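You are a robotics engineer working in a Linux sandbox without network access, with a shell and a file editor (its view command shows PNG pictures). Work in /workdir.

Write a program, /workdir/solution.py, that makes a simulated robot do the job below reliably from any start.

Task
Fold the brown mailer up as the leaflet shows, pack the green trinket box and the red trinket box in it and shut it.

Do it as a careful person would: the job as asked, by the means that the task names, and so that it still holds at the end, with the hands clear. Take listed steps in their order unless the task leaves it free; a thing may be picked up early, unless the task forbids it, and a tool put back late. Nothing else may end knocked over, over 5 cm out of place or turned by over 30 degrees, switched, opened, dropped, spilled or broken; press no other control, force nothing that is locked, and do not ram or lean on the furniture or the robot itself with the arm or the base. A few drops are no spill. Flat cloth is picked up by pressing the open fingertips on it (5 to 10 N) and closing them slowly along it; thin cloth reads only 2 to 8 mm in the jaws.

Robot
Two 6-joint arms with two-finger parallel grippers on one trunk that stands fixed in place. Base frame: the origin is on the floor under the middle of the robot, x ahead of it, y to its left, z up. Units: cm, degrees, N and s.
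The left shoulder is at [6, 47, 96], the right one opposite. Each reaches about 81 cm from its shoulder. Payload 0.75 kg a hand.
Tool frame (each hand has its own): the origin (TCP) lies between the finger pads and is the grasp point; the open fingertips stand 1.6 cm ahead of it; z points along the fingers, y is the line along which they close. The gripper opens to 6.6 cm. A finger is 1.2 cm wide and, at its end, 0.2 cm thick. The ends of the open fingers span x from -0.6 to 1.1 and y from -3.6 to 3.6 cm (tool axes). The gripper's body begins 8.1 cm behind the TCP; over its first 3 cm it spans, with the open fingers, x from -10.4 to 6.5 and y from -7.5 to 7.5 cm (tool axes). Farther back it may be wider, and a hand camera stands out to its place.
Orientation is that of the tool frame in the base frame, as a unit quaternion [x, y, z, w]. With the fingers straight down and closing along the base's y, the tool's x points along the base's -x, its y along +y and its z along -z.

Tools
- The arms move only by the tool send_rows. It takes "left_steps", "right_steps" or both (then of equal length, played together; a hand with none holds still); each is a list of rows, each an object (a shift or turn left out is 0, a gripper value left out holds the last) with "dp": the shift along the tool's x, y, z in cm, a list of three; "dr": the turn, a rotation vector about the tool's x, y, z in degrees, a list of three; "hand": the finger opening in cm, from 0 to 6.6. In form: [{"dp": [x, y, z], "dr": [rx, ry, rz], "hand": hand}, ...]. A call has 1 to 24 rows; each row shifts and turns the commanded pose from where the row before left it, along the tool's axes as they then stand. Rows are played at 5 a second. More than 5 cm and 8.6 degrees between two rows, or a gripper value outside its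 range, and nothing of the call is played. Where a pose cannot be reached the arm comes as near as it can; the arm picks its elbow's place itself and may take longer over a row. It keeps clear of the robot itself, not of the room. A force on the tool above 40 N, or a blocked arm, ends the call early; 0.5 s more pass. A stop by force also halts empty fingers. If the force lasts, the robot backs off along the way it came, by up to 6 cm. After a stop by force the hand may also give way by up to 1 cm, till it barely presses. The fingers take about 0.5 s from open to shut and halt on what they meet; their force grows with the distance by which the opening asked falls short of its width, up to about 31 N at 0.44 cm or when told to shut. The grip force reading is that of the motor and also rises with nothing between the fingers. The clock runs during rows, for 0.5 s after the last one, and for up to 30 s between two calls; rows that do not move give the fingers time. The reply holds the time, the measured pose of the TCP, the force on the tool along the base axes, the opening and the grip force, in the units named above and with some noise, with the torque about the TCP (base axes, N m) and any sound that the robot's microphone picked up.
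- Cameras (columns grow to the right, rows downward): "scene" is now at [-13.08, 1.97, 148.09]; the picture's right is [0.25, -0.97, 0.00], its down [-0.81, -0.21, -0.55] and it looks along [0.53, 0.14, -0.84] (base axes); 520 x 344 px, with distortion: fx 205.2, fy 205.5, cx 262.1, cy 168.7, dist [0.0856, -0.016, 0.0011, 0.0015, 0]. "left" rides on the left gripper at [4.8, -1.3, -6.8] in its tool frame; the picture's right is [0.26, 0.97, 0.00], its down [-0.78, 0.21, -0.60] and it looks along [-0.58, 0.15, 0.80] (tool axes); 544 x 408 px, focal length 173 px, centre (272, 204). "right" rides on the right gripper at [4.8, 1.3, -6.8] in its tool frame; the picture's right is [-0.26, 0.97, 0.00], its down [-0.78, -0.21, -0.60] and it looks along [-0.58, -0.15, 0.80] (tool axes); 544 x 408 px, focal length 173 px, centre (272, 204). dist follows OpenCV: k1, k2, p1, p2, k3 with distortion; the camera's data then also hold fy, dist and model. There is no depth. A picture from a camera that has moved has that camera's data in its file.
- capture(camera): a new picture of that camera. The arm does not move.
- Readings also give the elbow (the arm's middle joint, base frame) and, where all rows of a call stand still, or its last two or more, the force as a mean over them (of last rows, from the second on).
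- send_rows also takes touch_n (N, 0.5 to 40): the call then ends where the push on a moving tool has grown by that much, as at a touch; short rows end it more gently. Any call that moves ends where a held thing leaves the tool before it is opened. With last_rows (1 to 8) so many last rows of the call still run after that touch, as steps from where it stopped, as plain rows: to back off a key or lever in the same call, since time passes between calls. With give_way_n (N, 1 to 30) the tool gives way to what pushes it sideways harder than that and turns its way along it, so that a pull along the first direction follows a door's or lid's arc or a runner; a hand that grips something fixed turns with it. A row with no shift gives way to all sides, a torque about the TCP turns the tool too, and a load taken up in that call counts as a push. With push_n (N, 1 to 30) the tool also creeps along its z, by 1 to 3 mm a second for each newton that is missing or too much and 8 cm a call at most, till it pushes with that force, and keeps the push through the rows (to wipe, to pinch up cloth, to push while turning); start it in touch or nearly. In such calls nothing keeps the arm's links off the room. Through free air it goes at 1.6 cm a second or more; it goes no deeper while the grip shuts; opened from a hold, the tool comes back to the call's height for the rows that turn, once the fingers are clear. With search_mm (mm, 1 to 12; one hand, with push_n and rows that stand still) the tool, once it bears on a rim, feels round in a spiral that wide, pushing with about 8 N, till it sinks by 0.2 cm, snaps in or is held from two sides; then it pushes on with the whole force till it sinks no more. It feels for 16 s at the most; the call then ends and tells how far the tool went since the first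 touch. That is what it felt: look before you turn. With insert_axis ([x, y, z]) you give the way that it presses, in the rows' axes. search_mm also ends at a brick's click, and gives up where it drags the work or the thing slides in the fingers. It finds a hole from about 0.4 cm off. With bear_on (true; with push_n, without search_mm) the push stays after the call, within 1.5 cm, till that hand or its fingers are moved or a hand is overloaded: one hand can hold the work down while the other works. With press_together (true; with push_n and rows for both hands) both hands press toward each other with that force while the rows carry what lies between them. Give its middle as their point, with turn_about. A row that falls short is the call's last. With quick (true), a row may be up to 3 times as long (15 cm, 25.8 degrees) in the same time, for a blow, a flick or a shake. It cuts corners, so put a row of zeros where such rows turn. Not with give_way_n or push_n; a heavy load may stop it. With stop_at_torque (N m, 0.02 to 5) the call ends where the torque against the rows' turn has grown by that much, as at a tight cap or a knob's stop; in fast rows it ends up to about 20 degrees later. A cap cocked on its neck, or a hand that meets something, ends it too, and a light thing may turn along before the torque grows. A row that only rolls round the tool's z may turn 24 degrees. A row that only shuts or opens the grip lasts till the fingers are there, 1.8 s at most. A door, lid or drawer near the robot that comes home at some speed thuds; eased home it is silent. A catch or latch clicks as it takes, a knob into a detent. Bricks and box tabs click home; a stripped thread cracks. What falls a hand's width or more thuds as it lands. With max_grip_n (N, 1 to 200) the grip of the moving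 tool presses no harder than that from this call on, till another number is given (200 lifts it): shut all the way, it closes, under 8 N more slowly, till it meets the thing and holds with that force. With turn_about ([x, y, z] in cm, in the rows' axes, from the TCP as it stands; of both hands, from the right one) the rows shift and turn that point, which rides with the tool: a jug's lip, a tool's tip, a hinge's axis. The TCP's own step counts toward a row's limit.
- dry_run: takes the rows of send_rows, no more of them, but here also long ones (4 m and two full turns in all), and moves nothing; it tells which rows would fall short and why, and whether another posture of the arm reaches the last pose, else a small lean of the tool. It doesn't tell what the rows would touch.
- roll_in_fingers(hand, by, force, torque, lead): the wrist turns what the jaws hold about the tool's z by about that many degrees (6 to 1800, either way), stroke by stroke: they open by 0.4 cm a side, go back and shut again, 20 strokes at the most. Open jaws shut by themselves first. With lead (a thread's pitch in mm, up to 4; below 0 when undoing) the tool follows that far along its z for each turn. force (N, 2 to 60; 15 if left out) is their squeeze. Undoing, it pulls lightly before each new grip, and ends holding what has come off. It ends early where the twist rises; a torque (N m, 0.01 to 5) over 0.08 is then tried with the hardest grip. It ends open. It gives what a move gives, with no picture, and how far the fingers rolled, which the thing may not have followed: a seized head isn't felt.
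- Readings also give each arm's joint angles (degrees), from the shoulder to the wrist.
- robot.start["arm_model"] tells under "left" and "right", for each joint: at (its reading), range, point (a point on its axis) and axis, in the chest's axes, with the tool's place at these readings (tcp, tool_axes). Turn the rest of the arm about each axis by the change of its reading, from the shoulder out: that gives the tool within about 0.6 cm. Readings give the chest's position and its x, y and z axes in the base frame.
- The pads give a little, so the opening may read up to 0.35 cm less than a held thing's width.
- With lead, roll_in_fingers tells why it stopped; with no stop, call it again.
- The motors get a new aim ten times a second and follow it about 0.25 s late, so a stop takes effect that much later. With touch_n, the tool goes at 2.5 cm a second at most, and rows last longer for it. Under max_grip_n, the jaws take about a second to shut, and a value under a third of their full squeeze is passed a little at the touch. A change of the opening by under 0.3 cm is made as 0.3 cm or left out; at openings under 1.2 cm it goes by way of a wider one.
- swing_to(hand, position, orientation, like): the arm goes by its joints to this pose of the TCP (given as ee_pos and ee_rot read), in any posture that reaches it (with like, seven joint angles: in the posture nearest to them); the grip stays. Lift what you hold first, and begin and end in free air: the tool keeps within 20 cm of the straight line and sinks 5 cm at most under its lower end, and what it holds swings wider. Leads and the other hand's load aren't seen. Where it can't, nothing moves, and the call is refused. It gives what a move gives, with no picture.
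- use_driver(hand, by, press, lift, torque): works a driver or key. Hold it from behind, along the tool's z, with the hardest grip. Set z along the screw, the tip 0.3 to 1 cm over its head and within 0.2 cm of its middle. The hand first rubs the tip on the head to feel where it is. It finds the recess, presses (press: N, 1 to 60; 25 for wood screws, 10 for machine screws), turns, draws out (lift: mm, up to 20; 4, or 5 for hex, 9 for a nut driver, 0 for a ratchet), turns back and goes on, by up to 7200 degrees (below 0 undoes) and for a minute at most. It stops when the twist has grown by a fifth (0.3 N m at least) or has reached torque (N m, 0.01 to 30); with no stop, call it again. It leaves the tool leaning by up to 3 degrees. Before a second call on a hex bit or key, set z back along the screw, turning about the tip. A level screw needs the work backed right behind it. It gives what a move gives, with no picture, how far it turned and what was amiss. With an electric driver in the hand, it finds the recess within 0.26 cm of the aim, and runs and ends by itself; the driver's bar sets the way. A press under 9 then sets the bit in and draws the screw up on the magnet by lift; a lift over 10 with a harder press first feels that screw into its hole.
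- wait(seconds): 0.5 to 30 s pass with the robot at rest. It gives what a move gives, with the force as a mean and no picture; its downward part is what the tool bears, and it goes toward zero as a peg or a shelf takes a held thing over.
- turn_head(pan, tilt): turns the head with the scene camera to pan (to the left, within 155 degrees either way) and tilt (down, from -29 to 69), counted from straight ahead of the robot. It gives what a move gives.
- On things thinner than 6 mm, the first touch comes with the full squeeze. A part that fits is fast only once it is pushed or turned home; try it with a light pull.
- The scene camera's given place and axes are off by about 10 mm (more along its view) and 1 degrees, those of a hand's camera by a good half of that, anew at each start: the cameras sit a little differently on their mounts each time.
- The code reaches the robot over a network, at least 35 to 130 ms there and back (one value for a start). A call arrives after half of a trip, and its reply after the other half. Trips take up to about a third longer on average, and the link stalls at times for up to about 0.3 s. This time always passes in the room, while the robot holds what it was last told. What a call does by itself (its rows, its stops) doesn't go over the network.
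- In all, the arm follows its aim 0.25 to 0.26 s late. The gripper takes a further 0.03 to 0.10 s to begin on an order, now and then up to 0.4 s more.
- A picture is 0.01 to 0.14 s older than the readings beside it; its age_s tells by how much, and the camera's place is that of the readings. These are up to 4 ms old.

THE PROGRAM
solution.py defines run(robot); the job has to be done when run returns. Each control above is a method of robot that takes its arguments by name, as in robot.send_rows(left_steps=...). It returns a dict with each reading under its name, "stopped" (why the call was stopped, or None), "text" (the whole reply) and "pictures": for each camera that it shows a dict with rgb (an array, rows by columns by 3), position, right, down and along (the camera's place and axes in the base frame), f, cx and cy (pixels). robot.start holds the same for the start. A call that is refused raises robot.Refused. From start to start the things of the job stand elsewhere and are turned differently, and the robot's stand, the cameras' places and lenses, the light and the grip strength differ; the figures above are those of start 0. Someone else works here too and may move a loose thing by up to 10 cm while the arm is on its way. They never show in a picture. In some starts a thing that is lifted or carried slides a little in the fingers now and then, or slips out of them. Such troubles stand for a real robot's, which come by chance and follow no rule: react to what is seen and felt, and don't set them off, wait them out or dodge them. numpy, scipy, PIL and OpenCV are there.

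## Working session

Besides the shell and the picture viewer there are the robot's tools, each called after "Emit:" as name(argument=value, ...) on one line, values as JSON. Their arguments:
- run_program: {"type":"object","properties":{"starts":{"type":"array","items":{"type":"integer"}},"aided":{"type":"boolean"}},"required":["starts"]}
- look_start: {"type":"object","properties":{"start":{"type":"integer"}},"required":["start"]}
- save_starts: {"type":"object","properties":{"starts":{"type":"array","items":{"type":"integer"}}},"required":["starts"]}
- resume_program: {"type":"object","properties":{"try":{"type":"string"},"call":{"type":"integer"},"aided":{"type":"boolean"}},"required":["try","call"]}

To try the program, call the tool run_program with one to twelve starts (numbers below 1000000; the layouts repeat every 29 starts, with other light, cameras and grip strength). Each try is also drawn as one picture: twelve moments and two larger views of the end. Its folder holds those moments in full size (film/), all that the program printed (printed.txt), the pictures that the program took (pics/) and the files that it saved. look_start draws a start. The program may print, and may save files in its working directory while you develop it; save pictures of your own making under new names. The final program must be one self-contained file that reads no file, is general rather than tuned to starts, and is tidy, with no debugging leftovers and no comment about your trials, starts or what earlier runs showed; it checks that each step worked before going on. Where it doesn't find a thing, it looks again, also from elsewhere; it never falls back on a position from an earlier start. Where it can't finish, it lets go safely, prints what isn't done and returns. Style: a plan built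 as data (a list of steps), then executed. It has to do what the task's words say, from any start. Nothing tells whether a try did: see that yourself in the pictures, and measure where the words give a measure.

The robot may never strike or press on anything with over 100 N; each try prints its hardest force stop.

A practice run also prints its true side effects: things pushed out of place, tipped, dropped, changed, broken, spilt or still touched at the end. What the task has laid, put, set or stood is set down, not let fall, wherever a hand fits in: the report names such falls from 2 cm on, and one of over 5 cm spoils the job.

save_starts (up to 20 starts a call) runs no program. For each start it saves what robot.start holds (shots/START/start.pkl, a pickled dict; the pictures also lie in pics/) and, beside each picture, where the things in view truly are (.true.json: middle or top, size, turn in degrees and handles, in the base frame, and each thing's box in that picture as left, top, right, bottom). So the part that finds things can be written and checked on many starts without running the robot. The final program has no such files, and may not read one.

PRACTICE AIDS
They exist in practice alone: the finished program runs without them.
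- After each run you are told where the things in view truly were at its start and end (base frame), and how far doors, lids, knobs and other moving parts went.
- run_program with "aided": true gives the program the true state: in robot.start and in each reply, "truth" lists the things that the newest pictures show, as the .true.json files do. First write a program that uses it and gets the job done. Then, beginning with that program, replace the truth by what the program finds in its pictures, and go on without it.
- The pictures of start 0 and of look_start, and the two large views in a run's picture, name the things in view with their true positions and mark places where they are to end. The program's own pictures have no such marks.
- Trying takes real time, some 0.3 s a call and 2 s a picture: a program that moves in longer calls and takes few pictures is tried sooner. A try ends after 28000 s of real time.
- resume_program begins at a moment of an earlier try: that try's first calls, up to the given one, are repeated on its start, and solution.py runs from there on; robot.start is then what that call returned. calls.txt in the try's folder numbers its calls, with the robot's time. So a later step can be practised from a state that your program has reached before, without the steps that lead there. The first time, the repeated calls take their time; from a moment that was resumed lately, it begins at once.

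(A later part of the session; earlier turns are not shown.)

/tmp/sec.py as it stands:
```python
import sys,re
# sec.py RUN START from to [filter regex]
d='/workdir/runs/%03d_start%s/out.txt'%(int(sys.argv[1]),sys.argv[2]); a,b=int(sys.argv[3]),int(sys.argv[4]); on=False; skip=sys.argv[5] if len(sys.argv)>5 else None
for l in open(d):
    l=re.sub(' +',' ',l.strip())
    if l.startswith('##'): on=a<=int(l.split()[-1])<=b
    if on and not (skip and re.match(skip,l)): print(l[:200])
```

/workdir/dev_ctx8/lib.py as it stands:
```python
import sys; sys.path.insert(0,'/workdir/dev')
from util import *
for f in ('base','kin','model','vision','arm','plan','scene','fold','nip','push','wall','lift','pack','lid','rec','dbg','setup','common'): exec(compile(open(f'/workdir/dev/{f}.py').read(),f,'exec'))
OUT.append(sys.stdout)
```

```bash
cd /workdir; for a in "3 595 595" "13 539 592" "8 522 558"; do set -- $a; echo "=== $1"; python3 /tmp/sec.py 54 $1 $2 $3 ; done
```

```text
=== 3
## roll the right inner wall over the ears 595
plan right cost 3.3 gap 0.77 z[-0.3 0.0 -0.9] x[0.0 1.0 0.0] hold [-8.4 2.4 1.7] z[0.0 0.4 -0.9]
grip l600 [-8.0 5.7 3.8] e[1 -1 0] F[-1 1 0] o0.2 g22 lbe=90 ri=1 |34.9 1.7 -86
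f x[0 0 0] l601 [-8.1 5.7 3.8] e[3 -1 0] F[7 4 10] o0.2 g22 lbe=88
f x[-1 0 0] l602 [-8.4 5.0 3.8] e[0 1 0] F[6 5 5] o0.2 g22 B=36 |34.9 1.8 -85
f x[-1 -1 0] l603 [-8.5 4.5 3.7] e[0 4 2] F[5 4 6] o0.2 g22 B=43 |35.0 1.8 -84
f x[-2 -1 0] l604 [-8.5 4.0 3.5] e[0 5 4] F[3 5 10] o0.2 g22 B=51
f x[-2 -2 -1] l605 [-8.4 3.3 3.1] e[0 4 6] F[2 4 8] o0.2 g22 B=64
f x[-1 -2 -3] l606 [-8.4 2.0 1.4] e[0 -4 -5] F[4 4 20] o0.2 g22 B=92 lbe=86
hold l610 [-8.7 1.9 1.7] e[-2 -4 -2] F[-4 -4 8] o0.2 g22 B=87 |34.8 2.1 -83
glance | fit 0.2 -0.1 -0.3 [28, 154, 189]
plan right cost 8.9 gap -0.76 z[-0.3 0.1 -0.9] x[0.0 1.0 0.1]
f x[0 0 0] r617 [18.4 -1.5 6.0] e[1 0 0] F[2 -2 1] o6.3 g0 lbe=88 |34.9 2.0 -84
f x[0 0 0] r618 [15.2 -1.8 7.4] e[0 -3 -2] F[3 -3 0] o6.3 g0 ro=60 rt=22
f x[-1 1 0] r619 [11.1 -1.7 7.6] e[2 -2 -3] F[3 -3 1] o6.3 g0 ro=84 rt=25
f x[-1 1 1] r620 [8.9 -1.4 6.6] e[5 1 -3] F[6 -4 2] o6.2 g0 rfe=91 ri=11 ro=91 rt=44 |34.9 2.2 -85
f x[-2 2 1] r621 [7.4 -1.3 5.5] e[3 2 0] F[6 -3 3] o6.3 g0 lbe=90 rbe=94 rfe=94 ri=12 rt=69
f x[-3 2 1] r622 [6.1 -1.6 5.2] e[-1 -1 1] F[9 -5 6] o4.7 g2 rfe=96 rt=76 |34.4 2.1 -86
f x[-3 2 1] r623 [5.8 -1.5 4.7] e[-3 0 4] F[5 -2 6] o4.8 g3 F=82 lbe=91 rbe=99 ri=17 rt=79 |34.5 2.3 -87
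f x[-3 2 -1] r624 [6.1 -1.5 3.6] e[-2 0 2] F[5 -2 6] o4.1 g3 ri=40
STOP stopped in row 2 (right hand): the held thing left the tool; the commanded pose []
f x[-3 2 -1] r626 [6.4 -1.7 2.7] e[-2 -2 0] F[4 -2 1] o3.5 g2 rbe=91 rfe=94 ri=57 rt=82 |34.4 2.3 -88
f x[-2 2 -1] r627 [6.8 -1.5 2.8] e[-3 0 6] F[7 -4 1] o2.8 g4 B=85 F=84 ri=63 rt=85 |34.5 2.2 -87 t1
squeeze r628 [7.0 -1.4 2.8] e[2 1 0] F[1 1 -2] o1.8 g20 lbe=94 rfe=90 ri=78 |34.6 2.5 -88 t1
rock 8 r629 [8.2 -1.4 3.1] e[2 1 2] F[-3 4 -5] o1.2 g21 lbe=89 rbe=89 ri=105 rt=71 |34.4 1.6 -86 t1
rock -3 r630 [8.4 -1.3 3.3] e[4 2 4] F[7 -4 0] o1.0 g17 |34.6 1.5 -85 t2
open r633 [7.9 -1.9 10.9] e[-2 1 9] F[1 0 -3] o3.2 g0 B=83 |34.3 1.3 -86 t2
=> B=82 F=83 lbe=90 lfe=89 rbe=90 rfe=89 ri=106 ro=90 rt=70 |34.2 1.3 -86 | fit 0.0 -0.1 -0.3 [162, 152, 220] F+7 rt+20 ri-16 WRONG
=== 13
## roll the right inner wall over the ears 539
plan right cost 3.7 gap 0.77 z[-0.3 0.0 -0.9] x[0.0 1.0 0.0] hold [-8.4 2.4 1.7] z[0.0 0.5 -0.9]
grip l549 [-8.0 5.8 3.8] e[1 1 0] F[3 2 0] o0.2 g33 lbe=90
f x[0 0 0] l550 [-8.2 5.7 3.8] e[2 0 0] F[6 4 10] o0.2 g33 lbe=89 |36.6 3.4 -86
f x[-1 0 0] l551 [-8.5 5.0 3.8] e[-1 1 1] F[5 5 7] o0.2 g33 B=37 |36.4 3.7 -86
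f x[-1 0 0] l552 [-8.6 4.4 3.7] e[-2 3 3] F[4 4 6] o0.2 g33 B=45 |36.4 3.7 -85
f x[0 0 -1] l553 [-8.6 3.9 3.6] e[-1 5 6] F[3 5 9] o0.2 g33 B=53
f x[1 -1 -4] l554 [-8.5 3.4 3.4] e[-1 5 9] F[0 4 10] o0.2 g33 B=61
f x[1 -1 -6] l555 [-8.5 1.9 1.6] e[-1 -5 -2] F[3 3 24] o0.2 g33 B=92
hold l558 [-9.1 1.8 2.0] e[-5 -4 -1] F[-1 -2 2] o0.2 g33 B=86 lbe=86 |36.4 4.1 -83
glance | fit 0.0 -0.1 -0.6 [64, 167, 134]
plan right cost 5.2 gap -0.28 z[-0.3 0.1 -0.9] x[0.0 1.0 0.1]
f x[0 0 0] r565 [18.9 -1.8 5.2] e[3 -3 -2] F[3 -3 1] o6.6 g0 |36.4 4.1 -84
f x[-1 1 0] r566 [15.6 -1.8 7.2] e[2 -3 -1] F[4 -5 1] o6.6 g0 ro=50 rt=34
f x[-2 2 0] r567 [10.8 -1.8 7.8] e[-1 -3 -1] F[5 -4 0] o6.5 g0 lbe=88 ri=6 ro=76 rt=43 |36.3 4.1 -85
f x[-2 2 0] r568 [8.4 -1.7 6.7] e[0 -2 -1] F[4 -5 2] o6.6 g0 rfe=90 ri=8 ro=90 rt=51
f x[-2 2 0] r569 [7.5 -1.5 5.2] e[4 0 -4] F[6 -4 4] o6.5 g0 rfe=94 ri=15 rt=71
f x[-3 3 1] r570 [6.3 -1.7 4.9] e[1 -2 -1] F[7 -5 4] o4.7 g1 lbe=90 rbe=92 rfe=97 ri=13 rt=80 |36.2 4.0 -86
f x[-3 4 1] r571 [6.2 -1.5 4.3] e[1 0 1] F[8 -5 8] o4.7 g2 F=83 rbe=105 ri=18 rt=83
f x[-4 3 0] r572 [6.3 -1.4 3.6] e[1 1 2] F[9 -4 8] o4.4 g2 ri=39 rt=77
STOP stopped in row 2 (right hand): the held thing left the tool; the commanded pose []
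f x[-4 3 -1] r574 [6.6 -1.4 2.6] e[0 1 -1] F[7 -3 1] o3.5 g3 rbe=92 rfe=94 ri=54 rt=85
STOP stopped in row 1 (right hand): the held thing left the tool; the commanded pose []
f x[-3 3 0] r576 [6.9 -1.4 2.6] e[-2 1 4] F[8 -5 2] o2.8 g3 F=84 rfe=92 ri=60 rt=88 |36.2 4.2 -87
squeeze r577 [7.2 -1.2 2.6] e[3 2 0] F[3 0 -1] o1.7 g30 lbe=91 rbe=89 rfe=89 ri=80 rt=85 |36.4 4.4 -86
rock 8 r578 [8.3 -1.1 2.6] e[3 4 0] F[-5 4 -4] o1.1 g28 lbe=88 ri=109 rt=69 |36.2 3.7 -84
rock -3 r579 [8.4 -1.2 2.8] e[4 3 2] F[7 -5 0] o0.8 g32 F=87 ri=99 rt=82 |36.2 3.6 -85 t1 heard: click, click
open r582 [8.2 -1.8 10.0] e[-2 2 7] F[1 0 -2] o3.2 g0 B=87 lbe=78 |37.4 2.6 -76 t2
=> B=87 F=88 lbe=78 lfe=88 rbe=90 rfe=90 ri=98 ro=90 rt=81 |37.5 2.6 -76 | fit -0.1 -0.1 0.0 [144, 240, 167] lbe+10 rt+9 ri-8
## press the right wall home 592
plan left cost 0.9 gap 1.00 z[0.2 0.4 -0.9] x[-1.0 0.1 -0.2]
hold l598 [7.7 0.0 5.8] e[-1 0 -1] F[-1 0 15] o0.0 g26 ri=92 rt=87
seat l598 [7.7 0.0 5.8] e[-1 0 -1] F[-1 0 15] o0.0 g26
=> B=87 F=88 lbe=78 lfe=88 rbe=90 rfe=90 ri=90 ro=89 rt=89 |37.5 2.6 -76 | fit -0.1 0.0 0.3 [188, 235, 146] lbe+8
=== 8
## raise the right outer wall 522
plan right cost 1.6 gap 0.86 z[-0.2 0.0 -1.0] x[0.0 -1.0 0.0] hold [-3.0 0.5 0.4] z[0.5 0.0 -0.9]
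hold l530 [-3.3 0.5 0.5] e[0 0 0] F[7 2 23] o0.0 g26 ri=-0
glance | fit -0.1 0.1 0.0 [55, 152, 183]
plan right cost 0.3 gap 0.84 z[-0.2 0.0 -1.0] x[0.0 -1.0 0.0]
f x[0 0 0] r542 [16.6 -1.2 2.5] e[-3 -4 0] F[5 -2 2] o3.6 g1 rt=18
f x[0 1 0] r543 [16.0 -1.1 3.7] e[-4 -3 -2] F[1 1 -2] o3.6 g1 ri=2 ro=14 rt=20
f x[1 1 0] r544 [15.2 -1.1 5.2] e[-1 -3 -3] F[2 0 -3] o3.6 g1 ro=22 rt=22
f x[1 1 1] r545 [14.2 -0.8 6.7] e[3 0 -2] F[0 -1 -4] o3.6 g0 ri=4 ro=28 rt=25
f x[1 2 2] r546 [12.5 -0.8 8.1] e[1 0 1] F[4 -4 -1] o3.6 g0 ri=7 ro=35 rt=32
f x[0 2 2] r547 [10.7 -0.8 8.9] e[2 0 1] F[5 -5 2] o3.6 g1 ri=9 ro=44 rt=36
f x[0 2 1] r548 [8.8 -0.7 9.2] e[4 1 0] F[5 -5 2] o3.6 g0 ro=57
f x[-2 3 1] r549 [6.5 -0.7 9.1] e[2 1 -1] F[6 -4 1] o3.6 g1 ro=74 rt=35
f x[-2 3 1] r550 [4.5 -0.6 8.5] e[4 2 -2] F[4 -4 3] o3.6 g0 rbe=97 rfe=92 ri=7 ro=91
=> B=34 F=79 lbe=88 lfe=90 rbe=90 rfe=86 ro=44 rt=18 |34.8 4.5 -79 | fit -0.1 0.1 -0.1 [136, 184, 153] ro-6 rt+6 ri+4
## roll the right inner wall over the ears 558
plan right cost 5.6 gap 0.76 z[-0.3 0.3 -0.9] x[0.1 1.0 0.3] hold [-8.4 2.4 1.7] z[0.0 0.4 -0.9]
grip l568 [-8.0 5.3 3.9] e[1 -1 1] F[-4 -2 1] o0.2 g33 lbe=90 ri=1
f x[0 0 0] l569 [-8.2 5.4 3.9] e[2 0 1] F[5 4 -2] o0.2 g34 |34.8 4.7 -79
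f x[-1 0 0] l570 [-8.5 5.1 3.9] e[0 5 2] F[4 4 2] o0.2 g33 B=41 |35.0 5.0 -78
f x[-1 -1 0] l571 [-8.5 4.5 3.8] e[-1 5 3] F[3 5 6] o0.2 g33 B=48
f x[-1 -2 -2] l572 [-8.5 3.9 3.6] e[0 6 6] F[2 5 8] o0.2 g33 B=54 |34.9 4.9 -77
f x[0 -3 -4] l573 [-8.4 2.7 2.5] e[0 -2 0] F[0 2 13] o0.2 g33 B=78
f x[0 -2 -4] l574 [-8.5 2.0 1.5] e[-1 -4 -3] F[3 5 20] o0.2 g33 B=92 lbe=87
hold l577 [-8.7 2.1 1.9] e[-2 -3 -1] F[-1 -1 0] o0.2 g33 B=86 |34.9 5.0 -76
glance | fit 0.0 -0.1 -0.1 [72, 143, 142] ri+4
plan right cost 4.4 gap -0.16 z[-0.4 0.3 -0.9] x[-0.1 -1.0 -0.3]
f x[0 0 0] r584 [18.3 -1.7 5.4] e[0 -2 -1] F[2 -5 0] o6.3 g0 |35.0 5.1 -75
f x[0 0 0] r585 [15.1 -1.9 7.1] e[0 -4 -1] F[2 0 -3] o6.3 g0 ro=61 |35.0 5.1 -76
f x[-1 2 0] r586 [10.9 -1.8 7.5] e[1 -3 -2] F[4 -4 1] o6.3 g0 rfe=88 ro=85 rt=22
f x[-1 3 0] r587 [8.8 -1.4 6.4] e[5 1 -3] F[6 -4 3] o6.3 g0 rfe=92 ri=11 ro=91 rt=45
f x[-2 2 1] r588 [6.2 -1.7 5.6] e[0 -2 -1] F[7 -5 4] o4.7 g0 lbe=89 rbe=94 rfe=97 rt=70 |34.7 5.1 -78
f x[-2 3 1] r589 [6.1 -1.6 5.2] e[0 -1 2] F[7 -6 7] o4.7 g2 rbe=97 ri=15 rt=72
f x[-3 3 0] r590 [6.1 -1.4 4.2] e[0 1 1] F[6 -4 8] o4.7 g2 rbe=100 rfe=98 ri=27 rt=75
f x[-3 3 -1] r591 [6.1 -1.7 3.3] e[-2 -2 -1] F[5 -4 4] o4.2 g2 F=81 rbe=94 rfe=96 ri=50 rt=72 |34.5 5.3 -79
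f x[-2 3 0] r592 [6.2 -1.7 2.7] e[-4 -2 0] F[4 -3 3] o3.8 g1 lbe=91 rbe=90 rfe=91 ri=67 ro=89
f x[-1 3 0] r593 [6.8 -1.6 2.3] e[-2 -1 0] F[4 -4 3] o2.8 g1 rfe=89 ri=82
squeeze r594 [7.5 -1.4 2.1] e[7 3 -1] F[3 0 3] o0.9 g33 ri=110 rt=70 |34.7 5.4 -78
rock 8 r595 [8.0 -1.3 2.2] e[0 2 1] F[-5 4 1] o1.1 g33 lbe=88 ri=117 ro=90 rt=60 |34.6 4.8 -77 t1
rock -3 r596 [8.2 -1.4 2.1] e[3 1 0] F[5 -5 7] o0.8 g33 ri=113 rt=67
open r599 [8.2 -3.4 8.0] e[0 1 -1] F[-3 3 -2] o3.2 g0 B=84 F=82 rfe=86 ri=63 ro=52 rt=40 |34.5 4.3 -77 t2
=> B=45 F=79 lbe=87 lfe=89 rbe=89 rfe=86 ri=63 ro=51 rt=39 |33.8 4.1 -77 | fit 0.0 0.0 -0.4 [188, 157, 186] ro-4 rt+27 ri-26 WRONG
```

```bash
cd /workdir; python3 /tmp/sec.py 54 3 644 686 'seat' | cut -c1-170; echo; python3 /tmp/sec.py 54 0 556 618 'seat|f x' | cut -c1-170; echo; python3 /tmp/sec.py 54 10 546 598 'seat|f x'| cut -c1-170; for s in "0 935 973" "10 727 770" "13 672 708"; do echo; python3 /tmp/sec.py 54 $s 'seat|plan|glance' | cut -c1-150 | tail -14; done
```

```text
## press the right wall home 644
plan left cost 0.2 gap 1.00 z[0.1 0.2 -1.0] x[-1.0 0.0 -0.1]
hold l651 [7.8 0.0 6.0] e[-1 0 0] F[-5 -1 16] o0.0 g17
=> B=82 F=83 lbe=90 lfe=89 rbe=90 rfe=89 ri=105 ro=90 rt=70 |34.2 1.3 -86 | fit -0.3 0.0 -0.4 [117, 154, 170] F+7 L+3 rt+20 ri-15 WRONG
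## press the right wall home 657
plan right cost 0.0 gap 1.00 z[0.0 0.0 -1.0] x[1.0 0.0 0.0]
hold r664 [7.7 -2.4 6.0] e[0 0 0] F[0 0 18] o0.0 g16
=> B=82 F=83 lbe=90 lfe=89 rbe=90 rfe=89 ri=105 ro=90 rt=70 |34.2 1.3 -86 | fit -0.2 0.0 0.5 [140, 166, 173] F+7 L+7 rt+20 ri-15 WRONG
## press the right wall home 670
plan left cost 0.9 gap 1.00 z[0.2 0.4 -0.9] x[-1.0 0.1 -0.2]
hold l679 [7.9 2.1 6.0] e[0 0 0] F[-6 0 22] o0.0 g17
=> B=82 F=83 lbe=90 lfe=89 rbe=90 rfe=89 ri=104 ro=89 rt=71 |34.3 1.1 -86 | fit -0.1 0.0 -0.2 [147, 168, 168] F+7 B-7 L+7 rt+19 ri-14 WRONG
## lift the left side flap off the table 686
here 61.5
place 37.5 2.0 -86.0 2.1
plan left cost 0.2 gap 1.00 z[0.0 0.0 -1.0] x[-1.0 0.0 0.0]
grip l698 [-2.3 -5.7 3.6] e[1 0 0] F[-2 -1 0] o0.2 g21 B=46 F=89 rbe=84 ri=59 ro=52 rt=42 |33.8 0.9 -86
carried l700 [-2.9 -1.5 3.6] e[-1 -1 1] F[-5 -3 1] o0.2 g22 |37.8 1.7 -86
mis [20, 16, 1] 2
=> B=46 F=80 lbe=90 lfe=89 rbe=84 rfe=88 ri=59 ro=52 rt=42 |37.8 1.7 -86 | fit -0.3 0.1 -0.3 [185, 57, 194] F+15 B-8 L+10 T+4 lbe-3 lo+9 rbe+11 rt+23 ri-25 WRONG

## roll the right inner wall over the ears 556
here 2.8
plan right cost 3.3 gap 0.77 z[-0.3 0.0 -0.9] x[0.0 1.0 0.0] hold [-8.4 2.4 1.7] z[0.0 0.5 -0.9]
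grip l563 [-8.0 4.7 3.7] e[1 0 0] F[4 3 0] o0.2 g31 lbe=89
hold l571 [-8.5 2.2 1.8] e[0 -3 -2] F[-3 -4 4] o0.2 g31 B=87 |37.5 2.9 -83
glance | fit 0.1 -0.1 -0.1 [73, 167, 178]
plan right cost 10.0 gap -0.89 z[-0.3 0.1 -0.9] x[0.0 1.0 0.1]
squeeze r588 [7.4 0.8 2.1] e[5 2 -1] F[4 -1 0] o0.9 g25 ri=110 ro=90 rt=70 |37.6 3.4 -86
rock 8 r589 [7.8 0.9 2.2] e[-2 1 0] F[-6 3 1] o1.1 g31 ri=115 rt=63 |37.5 3.0 -84 t1
rock -3 r590 [8.0 1.0 2.1] e[0 2 -1] F[4 -4 6] o0.9 g24 ri=107 rt=73 |37.5 2.8 -84 t1
open r593 [8.1 0.0 7.9] e[0 -1 -4] F[0 0 -3] o3.2 g0 B=84 |37.5 2.8 -84 t2
mis [16, 12, 0] 1
=> B=82 F=83 lbe=90 lfe=89 rbe=90 rfe=90 ri=106 ro=90 rt=72 |37.4 2.7 -84 | fit 0.0 0.0 -0.2 [174, 183, 185] F+7 rt+18 ri-16 WRONG
## press the right wall home 602
plan left cost 0.2 gap 1.00 z[0.1 0.2 -1.0] x[-1.0 0.0 -0.1]
hold l611 [8.0 0.1 5.6] e[2 0 0] F[-5 -3 16] o0.0 g24 ri=102 rt=76 |37.4 2.7 -84 t2
=> B=83 F=83 lbe=90 lfe=89 rbe=90 rfe=90 ri=101 ro=90 rt=78 |37.5 2.5 -84 | fit -0.4 0.0 -0.6 [164, 168, 162] F+7 rt+12 ri-11
## press the right wall home 618
plan right cost 0.0 gap 1.00 z[0.0 0.0 -1.0] x[-1.0 0.0 0.0]
hold r630 [7.5 -2.5 5.8] e[-1 0 -1] F[-1 0 18] o0.0 g23 B=87 F=88 ri=94 rt=87 heard: click, click
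=> B=87 F=88 lbe=90 lfe=89 rbe=90 rfe=90 ri=93 ro=89 rt=86 |37.5 2.5 -84 | fit 0.2 -0.1 0.6 [169, 247, 179] rt+4

## roll the right inner wall over the ears 546
plan right cost 2.6 gap 0.77 z[-0.4 0.0 -0.9] x[0.0 1.0 0.0] hold [-8.4 2.4 1.7] z[0.0 0.4 -0.9]
grip l554 [-8.1 5.7 3.9] e[0 0 1] F[-2 -2 0] o0.2 g20 lbe=90 ri=1 |35.5 7.4 -103
hold l564 [-8.4 1.9 1.7] e[-1 -3 -3] F[-2 -4 2] o0.2 g20 B=89 L=-2 |35.7 7.5 -100
glance | fit -0.1 -0.3 0.2 [53, 207, 155] ri+7
plan right cost 6.1 gap -0.43 z[-0.4 0.0 -0.9] x[0.0 1.0 0.0]
STOP stopped in row 1 (right hand): the held thing left the tool; the commanded pose []
squeeze r583 [7.2 -1.4 2.7] e[3 -1 0] F[9 -1 0] o1.2 g20 F=83 lbe=92 ri=101 ro=89 rt=72 |36.0 7.9 -103 t3
rock 8 r584 [8.0 -1.3 2.6] e[0 2 -1] F[-7 2 -5] o1.2 g20 lbe=88 ri=113 rt=63 |35.7 7.1 -101 t2
rock -3 r585 [8.3 -1.4 2.7] e[3 1 1] F[8 -2 0] o0.9 g20 ri=103 rt=77 |35.6 7.0 -101 t3
open r588 [8.1 -0.9 9.9] e[-1 1 3] F[1 0 -3] o3.2 g0
=> B=83 F=83 lbe=88 lfe=86 rbe=90 rfe=90 ri=103 ro=90 rt=76 |35.6 6.9 -101 | fit -0.1 -0.3 0.2 [115, 184, 240] F+7 rt+14 ri-13 WRONG
## press the right wall home 598
plan left cost 0.2 gap 1.00 z[0.0 0.2 -1.0] x[-1.0 0.0 0.0]
hold l607 [7.6 -0.1 5.6] e[0 0 0] F[-1 0 16] o0.0 g14 F=85 ri=99 rt=80 heard: click, click
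=> B=87 F=88 lbe=88 lfe=86 rbe=90 rfe=90 ri=94 ro=90 rt=86 |35.6 6.9 -101 | fit -0.1 0.1 0.0 [155, 251, 266] rt+4 ri-4

f x[2 2 0] l955 [-7.0 -1.7 5.3] e[0 -2 -2] F[-5 -4 1] o6.3 g0 li=11 lo=90
f x[2 2 1] l956 [-6.3 -1.6 4.9] e[-1 -1 -1] F[-8 -4 5] o4.7 g2
f x[2 3 1] l957 [-6.3 -1.5 4.2] e[-1 0 0] F[-8 -2 7] o4.7 g4
f x[3 3 1] l958 [-6.4 -1.3 3.4] e[-1 2 0] F[-8 -3 6] o4.2 g2 li=15 |38.0 3.1 -86
f x[3 2 1] l959 [-6.7 -1.2 2.7] e[-1 3 -1] F[-7 -1 5] o3.4 g2 li=36
f x[3 2 2] l960 [-7.0 -1.3 2.2] e[1 2 0] F[-5 -1 5] o2.7 g2 li=50 |38.0 2.9 -86
squeeze l961 [-7.2 -1.3 2.2] e[-2 0 0] F[-6 -3 4] o2.1 g28 li=60
rock 8 l962 [-7.7 -1.5 2.3] e[3 0 1] F[5 4 -1] o1.3 g30 li=99
rock -3 l963 [-8.0 -1.6 2.2] e[0 -1 0] F[-4 -3 7] o0.9 g26 li=106 |37.8 3.1 -85
open l966 [-8.2 -1.8 8.1] e[-1 -2 -5] F[-1 0 -3] o3.2 g0 li=99
=> B=87 F=88 lbe=90 lfe=90 li=99 lo=90 lt=80 rbe=90 rfe=90 ri=91 ro=89 rt=88 |37.8 3.1 -85 | fit -0.1 0.1 -0.4 [229, 192, 158] lt+10 li-9
## press the left wall home 973
hold l980 [-7.9 0.1 5.6] e[0 0 -1] F[0 0 18] o0.0 g24 B=89 li=91 lt=88 heard: click, click
=> B=89 F=89 lbe=90 lfe=90 li=91 lo=90 lt=88 rbe=90 rfe=90 ri=91 ro=90 rt=88 |37.8 3.1 -86 | fit 0.1 -0.1 1.3 [292, 225, 165]

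f x[3 1 0] l752 [-6.4 -1.4 3.4] e[-1 1 0] F[-7 -2 5] o4.1 g4 li=17 lt=99
STOP stopped in row 2 (left hand): the held thing left the tool; the commanded pose i []
f x[3 1 0] l754 [-6.6 -1.5 2.8] e[0 0 1] F[-4 -2 4] o3.5 g2 li=33
f x[3 1 0] l755 [-7.0 -1.5 2.3] e[1 0 1] F[-3 -1 2] o2.9 g1 li=49
squeeze l756 [-7.3 -1.5 2.2] e[-3 0 -1] F[0 0 3] o2.1 g19 li=60
rock 8 l757 [-7.7 -1.6 2.3] e[2 -1 1] F[8 3 -2] o1.3 g19 li=100 lt=73
rock -3 l758 [-7.9 -1.7 2.4] e[1 -2 2] F[-3 -4 5] o1.2 g19 |37.4 3.8 -86
rock 8 l759 [-8.0 -1.6 2.4] e[0 -1 2] F[6 1 0] o1.1 g20 li=109 lt=69
rock -3 l760 [-8.2 -1.7 2.2] e[-2 -2 0] F[-4 -3 5] o0.9 g20 li=103 lt=77
open l763 [-8.5 -1.5 8.7] e[-3 1 0] F[-1 0 -3] o3.3 g0 li=100 lt=79
=> B=87 F=89 lbe=90 lfe=90 li=100 lo=90 lt=79 rbe=90 rfe=90 ri=89 ro=89 rt=90 |37.4 3.9 -86 | fit -0.1 0.0 -0.1 [202, 233, 231] lt+11 li-10
## press the left wall home 770
hold l778 [-7.8 0.2 5.6] e[0 0 -1] F[-1 -1 16] o0.0 g15 B=89 li=91 lt=89 heard: click, click
=> B=89 F=89 lbe=90 lfe=90 li=90 lo=90 lt=89 rbe=90 rfe=90 ri=89 ro=90 rt=90 |37.4 3.9 -86 | fit 0.1 0.0 -0.1 [237, 209, 216]

f x[3 1 0] l690 [-6.3 -1.4 5.0] e[-2 1 0] F[-9 -2 7] o4.7 g1 lt=78
f x[4 1 0] l691 [-6.2 -1.4 4.3] e[-1 1 2] F[-8 0 9] o4.7 g3 lt=87
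f x[4 1 -1] l692 [-6.4 -1.4 3.5] e[-1 1 1] F[-9 -2 6] o4.3 g1 li=16 lt=99
f x[5 1 -2] l693 [-6.7 -1.4 2.8] e[0 1 1] F[-8 -2 8] o3.4 g3 li=36
STOP stopped in row 1 (left hand): the held thing left the tool; the commanded pose i []
f x[4 1 -2] l695 [-7.0 -1.4 2.2] e[1 1 0] F[-5 0 5] o2.6 g3 li=53 |37.4 2.4 -76
squeeze l696 [-7.2 -1.4 2.2] e[-3 0 0] F[-6 -3 1] o2.1 g32 li=61 lo=89
rock 8 l697 [-7.8 -1.4 2.2] e[2 1 1] F[9 3 1] o1.2 g30 li=107 lt=70
rock -3 l698 [-8.3 -1.5 2.1] e[-3 0 -1] F[-5 -1 4] o0.8 g20 li=104 lt=76 |37.2 2.8 -76
open l701 [-8.1 -1.2 8.7] e[0 2 0] F[0 -1 -3] o3.2 g0 li=100 lt=79
=> B=87 F=88 lbe=90 lfe=90 li=100 lo=90 lt=79 rbe=90 rfe=90 ri=89 ro=89 rt=90 |37.2 2.8 -76 | fit -0.1 0.1 0.7 [212, 184, 124] lt+11 li-10
## press the left wall home 708
hold l718 [-8.1 0.0 5.7] e[-1 0 -1] F[2 1 16] o0.0 g25 B=89 li=89 lt=90 |37.2 2.8 -76 t2 heard: click, click
=> B=89 F=89 lbe=90 lfe=90 li=88 lo=90 lt=92 rbe=90 rfe=90 ri=89 ro=90 rt=90 |37.1 3.1 -76 | fit 0.1 0.0 -0.6 [231, 179, 134]
```

```bash
cd /workdir; python3 /tmp/sec.py 54 8 609 609 | cut -c1-170 | tail -22; cat v2/track.py
```

```text
glance |34.1 4.8 -73 | fit 0.1 -0.2 -0.2 [75, 131, 157] ri-26 WRONG
plan right cost 4.3 gap -0.16 z[-0.4 0.3 -0.9] x[-0.1 -1.0 -0.3]
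f x[0 0 0] r634 [11.8 -1.7 5.1] e[3 -2 -3] F[3 -4 1] o6.3 g0 ro=56 |34.2 4.8 -74
f x[-1 1 1] r635 [10.5 -1.7 5.3] e[0 -2 -2] F[3 -3 2] o6.3 g0 ri=66 ro=60 rt=42
f x[-1 1 1] r636 [8.5 -1.7 5.1] e[-2 -2 1] F[4 -4 2] o6.3 g0 ri=69 ro=62 rt=43
f x[-1 2 0] r637 [7.3 -1.7 4.3] e[-2 -2 0] F[3 -3 2] o6.3 g0 lbe=88 ri=63 rt=39 |34.1 4.7 -75
f x[-1 2 0] r638 [6.9 -1.4 3.9] e[7 1 -1] F[13 -7 5] o5.1 g18 lbe=91 ri=106 ro=64 rt=4 |34.2 5.4 -76
f x[-3 3 0] r639 [6.7 -1.4 3.9] e[6 1 -1] F[15 -9 7] o5.1 g18 ro=66 rt=1
f x[-4 3 -1] r640 [6.7 -1.4 3.9] e[5 1 -1] F[15 -8 6] o5.1 g17 ri=108
f x[-4 3 -1] r641 [6.5 -1.4 3.5] e[2 1 1] F[14 -9 8] o4.8 g31 rfe=90 ri=124 ro=69 rt=-12
f x[-4 3 -1] r642 [6.0 -1.3 3.4] e[-6 2 7] F[8 -3 9] o4.8 g32 F=81 rfe=105 ro=76
f x[-3 2 -3] r643 [6.1 -1.3 3.3] e[-10 2 10] F[3 -2 13] o4.8 g31 F=83 rfe=113 ro=80 |34.2 5.3 -75
squeeze r644 [6.1 -1.3 3.3] e[1 0 0] F[2 -3 4] o4.8 g31
rock 8 r645 [7.5 -1.6 3.4] e[-5 -1 1] F[-4 3 2] o4.8 g30 lbe=86 rfe=99 ro=73 |33.9 4.2 -74
rock -3 r646 [7.2 -1.9 3.2] e[-8 -4 -1] F[1 -4 3] o4.8 g30 F=87 rfe=119 ri=122 ro=83 rt=-8 |33.8 3.8 -74 t1
rock 8 r647 [7.9 -1.6 3.3] e[-1 -1 1] F[-1 1 2] o4.8 g30 F=84 rfe=95 ri=120 ro=71 rt=-4 |34.0 3.9 -73
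rock -3 r648 [7.5 -1.8 3.1] e[-5 -3 -1] F[1 -2 4] o4.8 g29 F=88 rfe=113 ro=81 |33.9 3.8 -74 t1
rock 12 r649 [8.2 -1.6 3.2] e[2 -1 0] F[-2 2 1] o4.7 g27 F=85 rbe=86 rfe=87 ro=68 |34.0 3.9 -73
rock -3 r650 [7.6 -1.7 3.3] e[-4 -2 0] F[2 -2 5] o4.7 g27 B=88 F=87 lbe=84 lw=-2 rbe=111 rfe=107 ro=82 |34.0 3.6 -73 t1
open r653 [8.8 -3.1 8.0] e[11 5 -14] F[-8 11 -12] o4.7 g29 F=80 lo=4 lt=2 rbe=90 rfe=85 ri=123 ro=73 rt=-10 |33.2 1.6 -75 t12
mis [24, 41, 2] 3
=> B=44 F=79 lbe=86 lfe=89 rbe=84 rfe=84 ri=75 ro=51 |30.3 0.6 -44 | fit 1.1 0.5 4.9 [47, 56, 99] F-19 B+10 rbe+12 ro-4 rt+55 ri-51 rw+4 WRONG

def box_corners(centre, axes, half): return centre + (half * np.array(list(itertools.product((-1, 1), repeat=3)))) @ axes.T
def blank_out(w, v):
    """Take no note of where the view shows a packed trinket box."""
    boxes = hull_mask(v, [box_corners(centre, axes, half + 0.4) for centre, axes, half in map(w.things.get, w.packed)])
    v.kind[..., 1:] *= 1 - boxes[..., None] * (w.m['L'] < 68)
def weigh_pixels(w, v):
    """What each pixel adds (in square cm) where the model covers it: less if it shows no card, more if it does and the table should lie behind."""
    point, normal = w.edge; angles = np.radians(np.arange(0, 360, 6)); ring = w.m.pos + 34 * np.c_[np.cos(angles), np.sin(angles), 0 * angles]
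    ring -= np.minimum((ring - point) @ normal - 1, 0)[:, None] * normal; ahead = v.axes[:, 2]; level = ahead * [1, 1, 0]
    ring -= np.minimum((ring - v.eye) @ ahead - 4, 0)[:, None] * level / max(level @ level, 0.05)
    table = hull_mask(v, [ring]) & ~hull_mask(v, [box_corners(centre, axes, half + 0.8) for name, (centre, axes, half) in w.things.items() if name != 'platform' and name not in w.packed])
    v.worth = (v.kind[..., 0] * table - v.kind[..., 1]) * np.float32((w.m.pos - v.eye) @ ahead / v.f[0]) ** 2
def agreement(m, views):
    """How well the mailer's area and contour match the views."""
    total, polygons = 0.0, corners(m)
    for v in views:
        _, u, n, behind = outline(v, m.frames()); trust = 1.0 if v.arm else 0.4
        total += trust * 0.7 * cv2.sumElems(v.worth * draw([v.project(P) for P in polygons], v.worth.shape))[0]
        if len(u):
            known = sample(v.kind, u + 2.5 * n)[:, :2].sum(1); known = np.where(behind, known, sample(v.kind, u - 2.5 * n)[:, :2].sum(1) * sample(v.kind, u + 2.5 * n)[:, 1] + sample(v.kind, u + 2.5 * n)[:, 0] * 0.5)
            total += trust * (edge_scores(v, u, n, behind, 2)[0].max(1) - 0.35 * np.minimum(known, 1)).sum()
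    return total
RANGES = {'F': (0, 110, 5), 'B': (0, 94, 2), 'L': (0, 98, 2.5), 'T': (0, 115, 6), 'e': (-42, 115, 6), 'w': (-6, 115, 6), 'o': (0, 92, 4), 't': (0, 100, 6), 'i': (0, 110, 6)}
def scan(m, name, views, likely):
    """The mailer with the angle of one crease, or the curl of a side flap, that matches the views best. likely: the angles expected, the likeliest first."""
    if name[-1] == 'o' and len(likely) > 1:
        flap = lambda outer, rolled: levelled(m.copy(**{name: outer, name[0] + 't': rolled, name[0] + 'i': 0}))
        shapes = [flap(90, 180)] + [flap(outer, rolled) for outer in range(0, 73, 9) for rolled in range(0, 45 + 3 * outer // 2, 15)]
    else: shapes = [m.copy(**{name: angle}) for angle in np.arange(*RANGES[name[-1]]) if len(likely) > 1 or abs(angle - m[name]) < 30]
    shapes = [m] + [shape for shape in shapes if corners(shape)[IDX[name]][:, 2].min() > TABLE_Z - 0.3]
    return max(shapes, key=lambda shape: agreement(shape, views) - min(abs(shape[name] - angle) + 8 * i for i, angle in enumerate(likely)) / 6)
def held_fast(m):
    """The creases that keep their angle because a side wall is rolled in, or the lid tucked in."""
    sides = [side for side in 'lr' if m[side + 'o'] > 75]
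    return [side + part for side in sides for part in ('o', 't', 'i', 'fe', 'be')] + ['F'] * bool(sides) + ['lw', 'rw'] * int(m['L'] > 68)
def play_of(m):
    """How far each crease may have gone by itself: one that is still flat hardly moves."""
    return {**{name: 2.5 if m[name] else 0.6 for name in NAMES}, **dict.fromkeys(held_fast(m), 0.01)}
def levelled(m):
    """The mailer standing level, with no crease bent the wrong way, those that are nearly flat quite so, and those that are held fast square."""
    angles = np.maximum(m.ang, [0] + [RANGES[name[-1]][0] for name in NAMES[1:]]); m = Mailer(m.pos, Rz(m.yaw), angles * (abs(angles) > 2.5))
    for side in 'lr':
        rolled = m[side + 't'] + m[side + 'i']; m[side + 't'] = min(0.82 * rolled, 20 + 0.45 * rolled); m[side + 'i'] = rolled - m[side + 't']
    return m.copy(**dict.fromkeys(held_fast(m), 90))
def refit(m, views, doubt):
    """The mailer's place by the panels that have stayed as they were, then the angles of the others, then all together."""
    loose = LINEAGE[:, [IDX[name] for name in doubt if len(doubt[name]) > 1]].any(1)
    for v in views: v.eye, v.axes = v.eye0, v.axes0
    m = fit(m, views, play_of(m), (14, 9, 6, 4), (1.5, 5.0), skip=loose)[0]
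    for name in sorted(doubt, key=lambda name: (name[-1] != 'o', IDX[name])):
        if name[-1] == 'o' or name not in held_fast(m): m = scan(m, name, views, doubt[name][::-1] if name[-1] not in 'ti' else (m[name],))
    spread = {**play_of(m), **{name: 2.0 if name[-1] == 'i' else 6.0 for name in doubt if name not in held_fast(m)}}
    m = levelled(fit(m, views, spread, (5, 3, 3))[0])
    return agreement(m, views), mismatch(m, views), m, [(v.eye, v.axes) for v in views]
def mismatch(m, views):
    """The area (square cm) at which the mailer and the hands' views disagree."""
    wrong = 0.0
    for v in views:
        inside = draw([v.project(P) for P in corners(m)], v.worth.shape); rim = around(inside, 2) | around(1 - inside, 2)
        wrong += float((np.maximum(v.worth * (1 - 2.0 * inside), 0) * (1 - rim)).sum())
    return wrong
def track(w, views, doubt):
    """Fit the mailer to the views; if it doesn't match, search farther and doubt more. Returns whether it matches. doubt: {crease: (angle before, angle expected)}."""
    for v in views: weigh_pixels(w, v)
    found = [refit(w.m, views, doubt)]; unsure = {side + 'o': (50, 90) for side in 'lr' if rolled_in(w.m, side)}
    for start in (w.m, w.m.copy(**{name: angles[0] for name, angles in doubt.items()})):
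        if found[-1][1] < 45: break
        m = find_mailer(views, find_mailer(views, start, 14, range(-60, 61, 6))[1], 3, range(-6, 7, 2))[1]
        found.append(refit(m, views, {**{name: (m[name],) for name in NAMES[1:]}, **unsure, **doubt}))
    _, wrong, w.m, cameras = max(found, key=lambda fitted: fitted[0] - 15 * (fitted is not found[0]))
    for v, camera in zip(views, cameras): v.eye, v.axes = camera
    if wrong > 25 or len(found) > 1: log('    mis', [int(mismatch(w.m, [v])) for v in views], len(found))
    return wrong < 110
```

```bash
cd /workdir/v2; cat lib.py ed.py; cat /tmp/lay.py | head -40; cat shift.py
```

```text
import sys,time; sys.path.insert(0,'/workdir/v2')
from util import *
for f in open('/workdir/v2/PARTS').read().split():
    try: src=open(f'/workdir/v2/{f}.py').read()
    except FileNotFoundError: continue
    exec(compile(src,f'/workdir/v2/{f}.py','exec'))
OUT.append(sys.stdout)
def sub(f, a, b, n=1):
    p='/workdir/v2/'+f+'.py'; s=open(p).read()
    assert s.count(a)>=1, ('missing', f, a[:60])
    assert n==0 or s.count(a)==n, ('count', s.count(a), f, a[:60])
    open(p,'w').write(s.replace(a,b))
def func(f, name, text):
    """replace a top-level def"""
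    import re
    p='/workdir/v2/'+f+'.py'; L=open(p).read().split('\n'); i=[k for k,l in enumerate(L) if l.startswith('def %s('%name) or l.startswith('class %s'%name+':') or l.startswith('class %s('%name)]; assert len(i)==1,(name,i); i=i[0]; j=i+1
    while j<len(L) and (L[j].startswith(' ') or L[j]=='' and j+1<len(L) and L[j+1].startswith(' ')): j+=1
    L[i:j]=text.strip('\n').split('\n') if text.strip() else []; open(p,'w').write('\n'.join(L))
exec(open('/tmp/feas.py').read().split("if __name__")[0])
Mailer_=Mailer
LAY=pickle.load(open('/workdir/dev/lay.pkl','rb'))
def world(s):
    l=LAY[s]; m=l['m']; m=Mailer(m.pos,m.R,m.ang) if hasattr(m,'pos') else Mailer(*m); w=World(m); w.edge=l['edge']
    if l['leaflet'] is not None: w.things['leaflet']=l['leaflet']
    T=list(l['T'].values()) if isinstance(l['T'],dict) else l['T']
    for t in T: w.things[t['name'].split()[0]]=np.array(t['centre']),Rz(t['yaw']),TRINKET
    c=np.mean([t['centre'] for t in T],0); w.things['board']=np.r_[c[:2],74.3],Rz(T[0]['yaw']),BOARD
    return w

def clearance(w, m):
    """How far the mailer is from the other things, and its floor from hanging over the table's edge."""
    X = cloud_of(m)[0]; point, normal = w.edge; floor = rectangle(m.pos, m.yaw, 8.3, 5.6)
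    gaps = [box_gap((X - centre) @ axes, half).min() for name, (centre, axes, half) in w.things.items() if name != 'platform' and name not in w.packed]
    return min(((floor - point) @ normal).min() + 1.5, *gaps)
def slide_path(w, goal):
    """Places from the mailer's own to the goal (x, y, yaw) that are clear of other things, or None."""
    m = w.m; start = np.r_[m.pos[:2], m.yaw]; first = clearance(w, m)
    for bulge in sorted(itertools.product((0, -3, 3, -6), (0, -3, 3, 6), (0, -15, 15)), key=lambda b: np.linalg.norm(b * np.array([1, 1, 0.25]))):
        length = np.linalg.norm((abs(goal - start) + 2 * np.abs(bulge)) * [1, 1, 0.25]); steps = np.linspace(0, 1, math.ceil(length / 2.2) + 1)
        path = [m.placed(*(start + (goal - start) * t + 4 * t * (1 - t) * np.array(bulge))) for t in steps]
        if all(clearance(w, place) > min(0.9, first - 0.3 + t * length / 8) for place, t in zip(path[1:], steps[1:])): return path
    return None

DRAG_SPOTS = {'left': ((-5, 0), (-5, 8.3), (-11, 0), (0, 15), (-5, -8.3), (-5, 18)), 'right': ((6, -3), (11, 0), (10.5, -8.2), (16.5, -2), (5, -8.5), (6, 8.3))}
def drag_options(a, path):
    def make(spot, R, share):
        marks = [Mark(place.at('floor', *spot, THICK / 2 - lowest(R, 0)), R, 0, place, (*NAMES, 'table')) for place in path]
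        return [Mark(marks[0].p + 3 * UP, R, 0, path[0])] + marks
    for spot, (lean, R) in itertools.product(DRAG_SPOTS[a.h], attitudes((0, 14, 28, 40), 90)):
        effort = max(reach_cost(a, place.at('floor', *spot), R) for place in (path[0], path[-1]))
        if effort < 3: yield option((lean / 35) ** 2 + 0.05 * max(0, 12 - math.hypot(*spot)), a, make, spot, R, 0, counted=effort)
def drag(rig, w, path):
    """A fingertip of each hand presses on the flat blank and slides it."""
    stroke = choose_pair(rig, w, drag_options(rig.right, path), lambda a, stroke: drag_options(a, path), in_step=True); describe(w, stroke); pair = stroke, stroke.hold; force = 7.0
    for own in pair:
        (begin if own is stroke else approach)(rig, w, own); k = own.marks[1]; rig.move(own.arm, [(k.p + 0.7 * UP, k.R)], speed=1.0); rig.move(own.arm, [(k.p, k.R, None, -5 * UP)], speed=0.4); bear_down(rig, own.arm, force)
    for i in range(2, len(stroke.marks)):
        plans = {}
        for own in pair:
            a, k = own.arm, own.marks[i]; a.planted = False; down = np.clip(-a.load[2] + 0.6 * (force - a.force[2]), 2, 14); step = k.p - own.marks[i - 1].p
            plans[a] = rig.rows(a, [(np.r_[k.p[:2], a.pose()[0][2]], k.R, None, 0.4 * force * step / max(np.linalg.norm(step), 0.5) - down * UP)], 0.7)
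        n = max(map(len, plans.values())); rig.play({a: stretched(rows, n) for a, rows in plans.items()}); trace(rig, rig.left, 'drag'); trace(rig, rig.right, 'drag', True)
    for own in pair: withdraw(rig, own.arm, 4 * UP)
def carry(rig, w, path):
    """One hand takes the mailer by its front wall and slides it."""
    def make(x, side, flip):
        marks = [Mark(place.at('F', x, -9.0), place.axes('F') @ rot([0, 0, side]) @ frame([0, 1, 0], y=[0, 0, flip]), 3.0, place, ('F',)) for place in path]
        first, last = marks[0], marks[-1]
        return [Mark(first.p - 4.5 * first.R[:, 2], first.R, 3.0, path[0]), *marks, Mark(last.p - 4.5 * last.R[:, 2], last.R, 3.0, path[-1])]
    spots = (-2.4, 2.4) if any(rolled_in(w.m, side) for side in 'lr') else (-2.4, 2.4, -5, 5)
    stroke = choose(w, [option(abs(x) / 10 + (side / 30) ** 2, a, make, x, side, flip) for a, x, side, flip in itertools.product(rig.arms, spots, (0, 20, -20, 35, -35), (1, -1))])
    a, marks = stroke.arm, stroke.marks; describe(w, stroke); begin(rig, w, stroke); take(rig, a, marks[1]); trace(rig, a, 'grip')
    rig.move(a, [(k.p + 0.15 * UP, k.R) for k in marks[2:-1]], speed=1.2, turn=3); rig.move(a, [(marks[-2].p, marks[-2].R)]); rig.settle(a, 0.2, 2); trace(rig, a, 'carried', True); release(rig, a, 3.0, 5)
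def slide(rig, w, path):
    """Slide the mailer along the path, as far as the hands get in one go."""
    for part in (path, path[:len(path) // 2 + 1], path[:3]):
        with contextlib.suppress(NoRoom):
            (carry if w.m['F'] > 55 else drag)(rig, w, part); w.m = part[-1]; return
    raise Trouble('the mailer cannot be slid')

HOMES = {'blank': (40, 10, -75), 'walls': (36.5, 2, -86), 'box': (37, 2, -86)}
PLACES = np.array(list(itertools.product(np.arange(28.5, 45, 1.5), np.arange(-2.5, 23, 1.5), np.arange(-104, -34, 6))))
def remoteness(place, other): return np.linalg.norm((np.asarray(place) - other) * [1.2, 1, 0.2], axis=-1)
def shapes_before(m, steps):
    """The mailer's shape as each of the steps will find it."""
    return list(itertools.accumulate(steps[:-1], lambda shape, step: shape.copy(**step.result), initial=m))
def hardship(rig, w, steps, m):
    """How hard the steps are with the mailer lying so: the worst cost, and much more for each one from the first that can't be done."""
    worst = 0.0
    for i, (step, shape) in enumerate(zip(steps, shapes_before(m, steps))):
        try: worst = max(worst, step.plan(rig, w.having(shape), *step.subject).cost) if step.plan else worst
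        except NoRoom: return worst + 20 * (len(steps) - i)
    return worst
def better_place(rig, w, steps):
    """The way to a place where the hands can do these steps, or None if the mailer may as well stay."""
    lowest_shape = w.m.copy(B=17) if 17 < w.m['B'] < 60 else w.m; here = np.r_[w.m.pos[:2], w.m.yaw]
    best, path, tried = hardship(rig, w, steps, w.m) - 0.5 + 10 * (clearance(w, lowest_shape) < 0.3), None, [here]; log('  here %.1f' % best)
    for place in PLACES[np.argsort(remoteness(PLACES, HOMES[steps[0].stage]) + 0.1 * remoteness(PLACES, here))]:
        if best < 4.2 + 0.35 * len(tried) or len(tried) > 12: break
        if remoteness(tried, place).min() < 2.2 or clearance(w, lowest_shape.placed(*place)) < 1.2: continue
        way = slide_path(w, place); tried.append(place); cost = hardship(rig, w, steps, way[-1]) if way else np.inf; log('  place', fmt(place), '%.1f' % cost)
        if cost < best: best, path = cost, way
    return path
```

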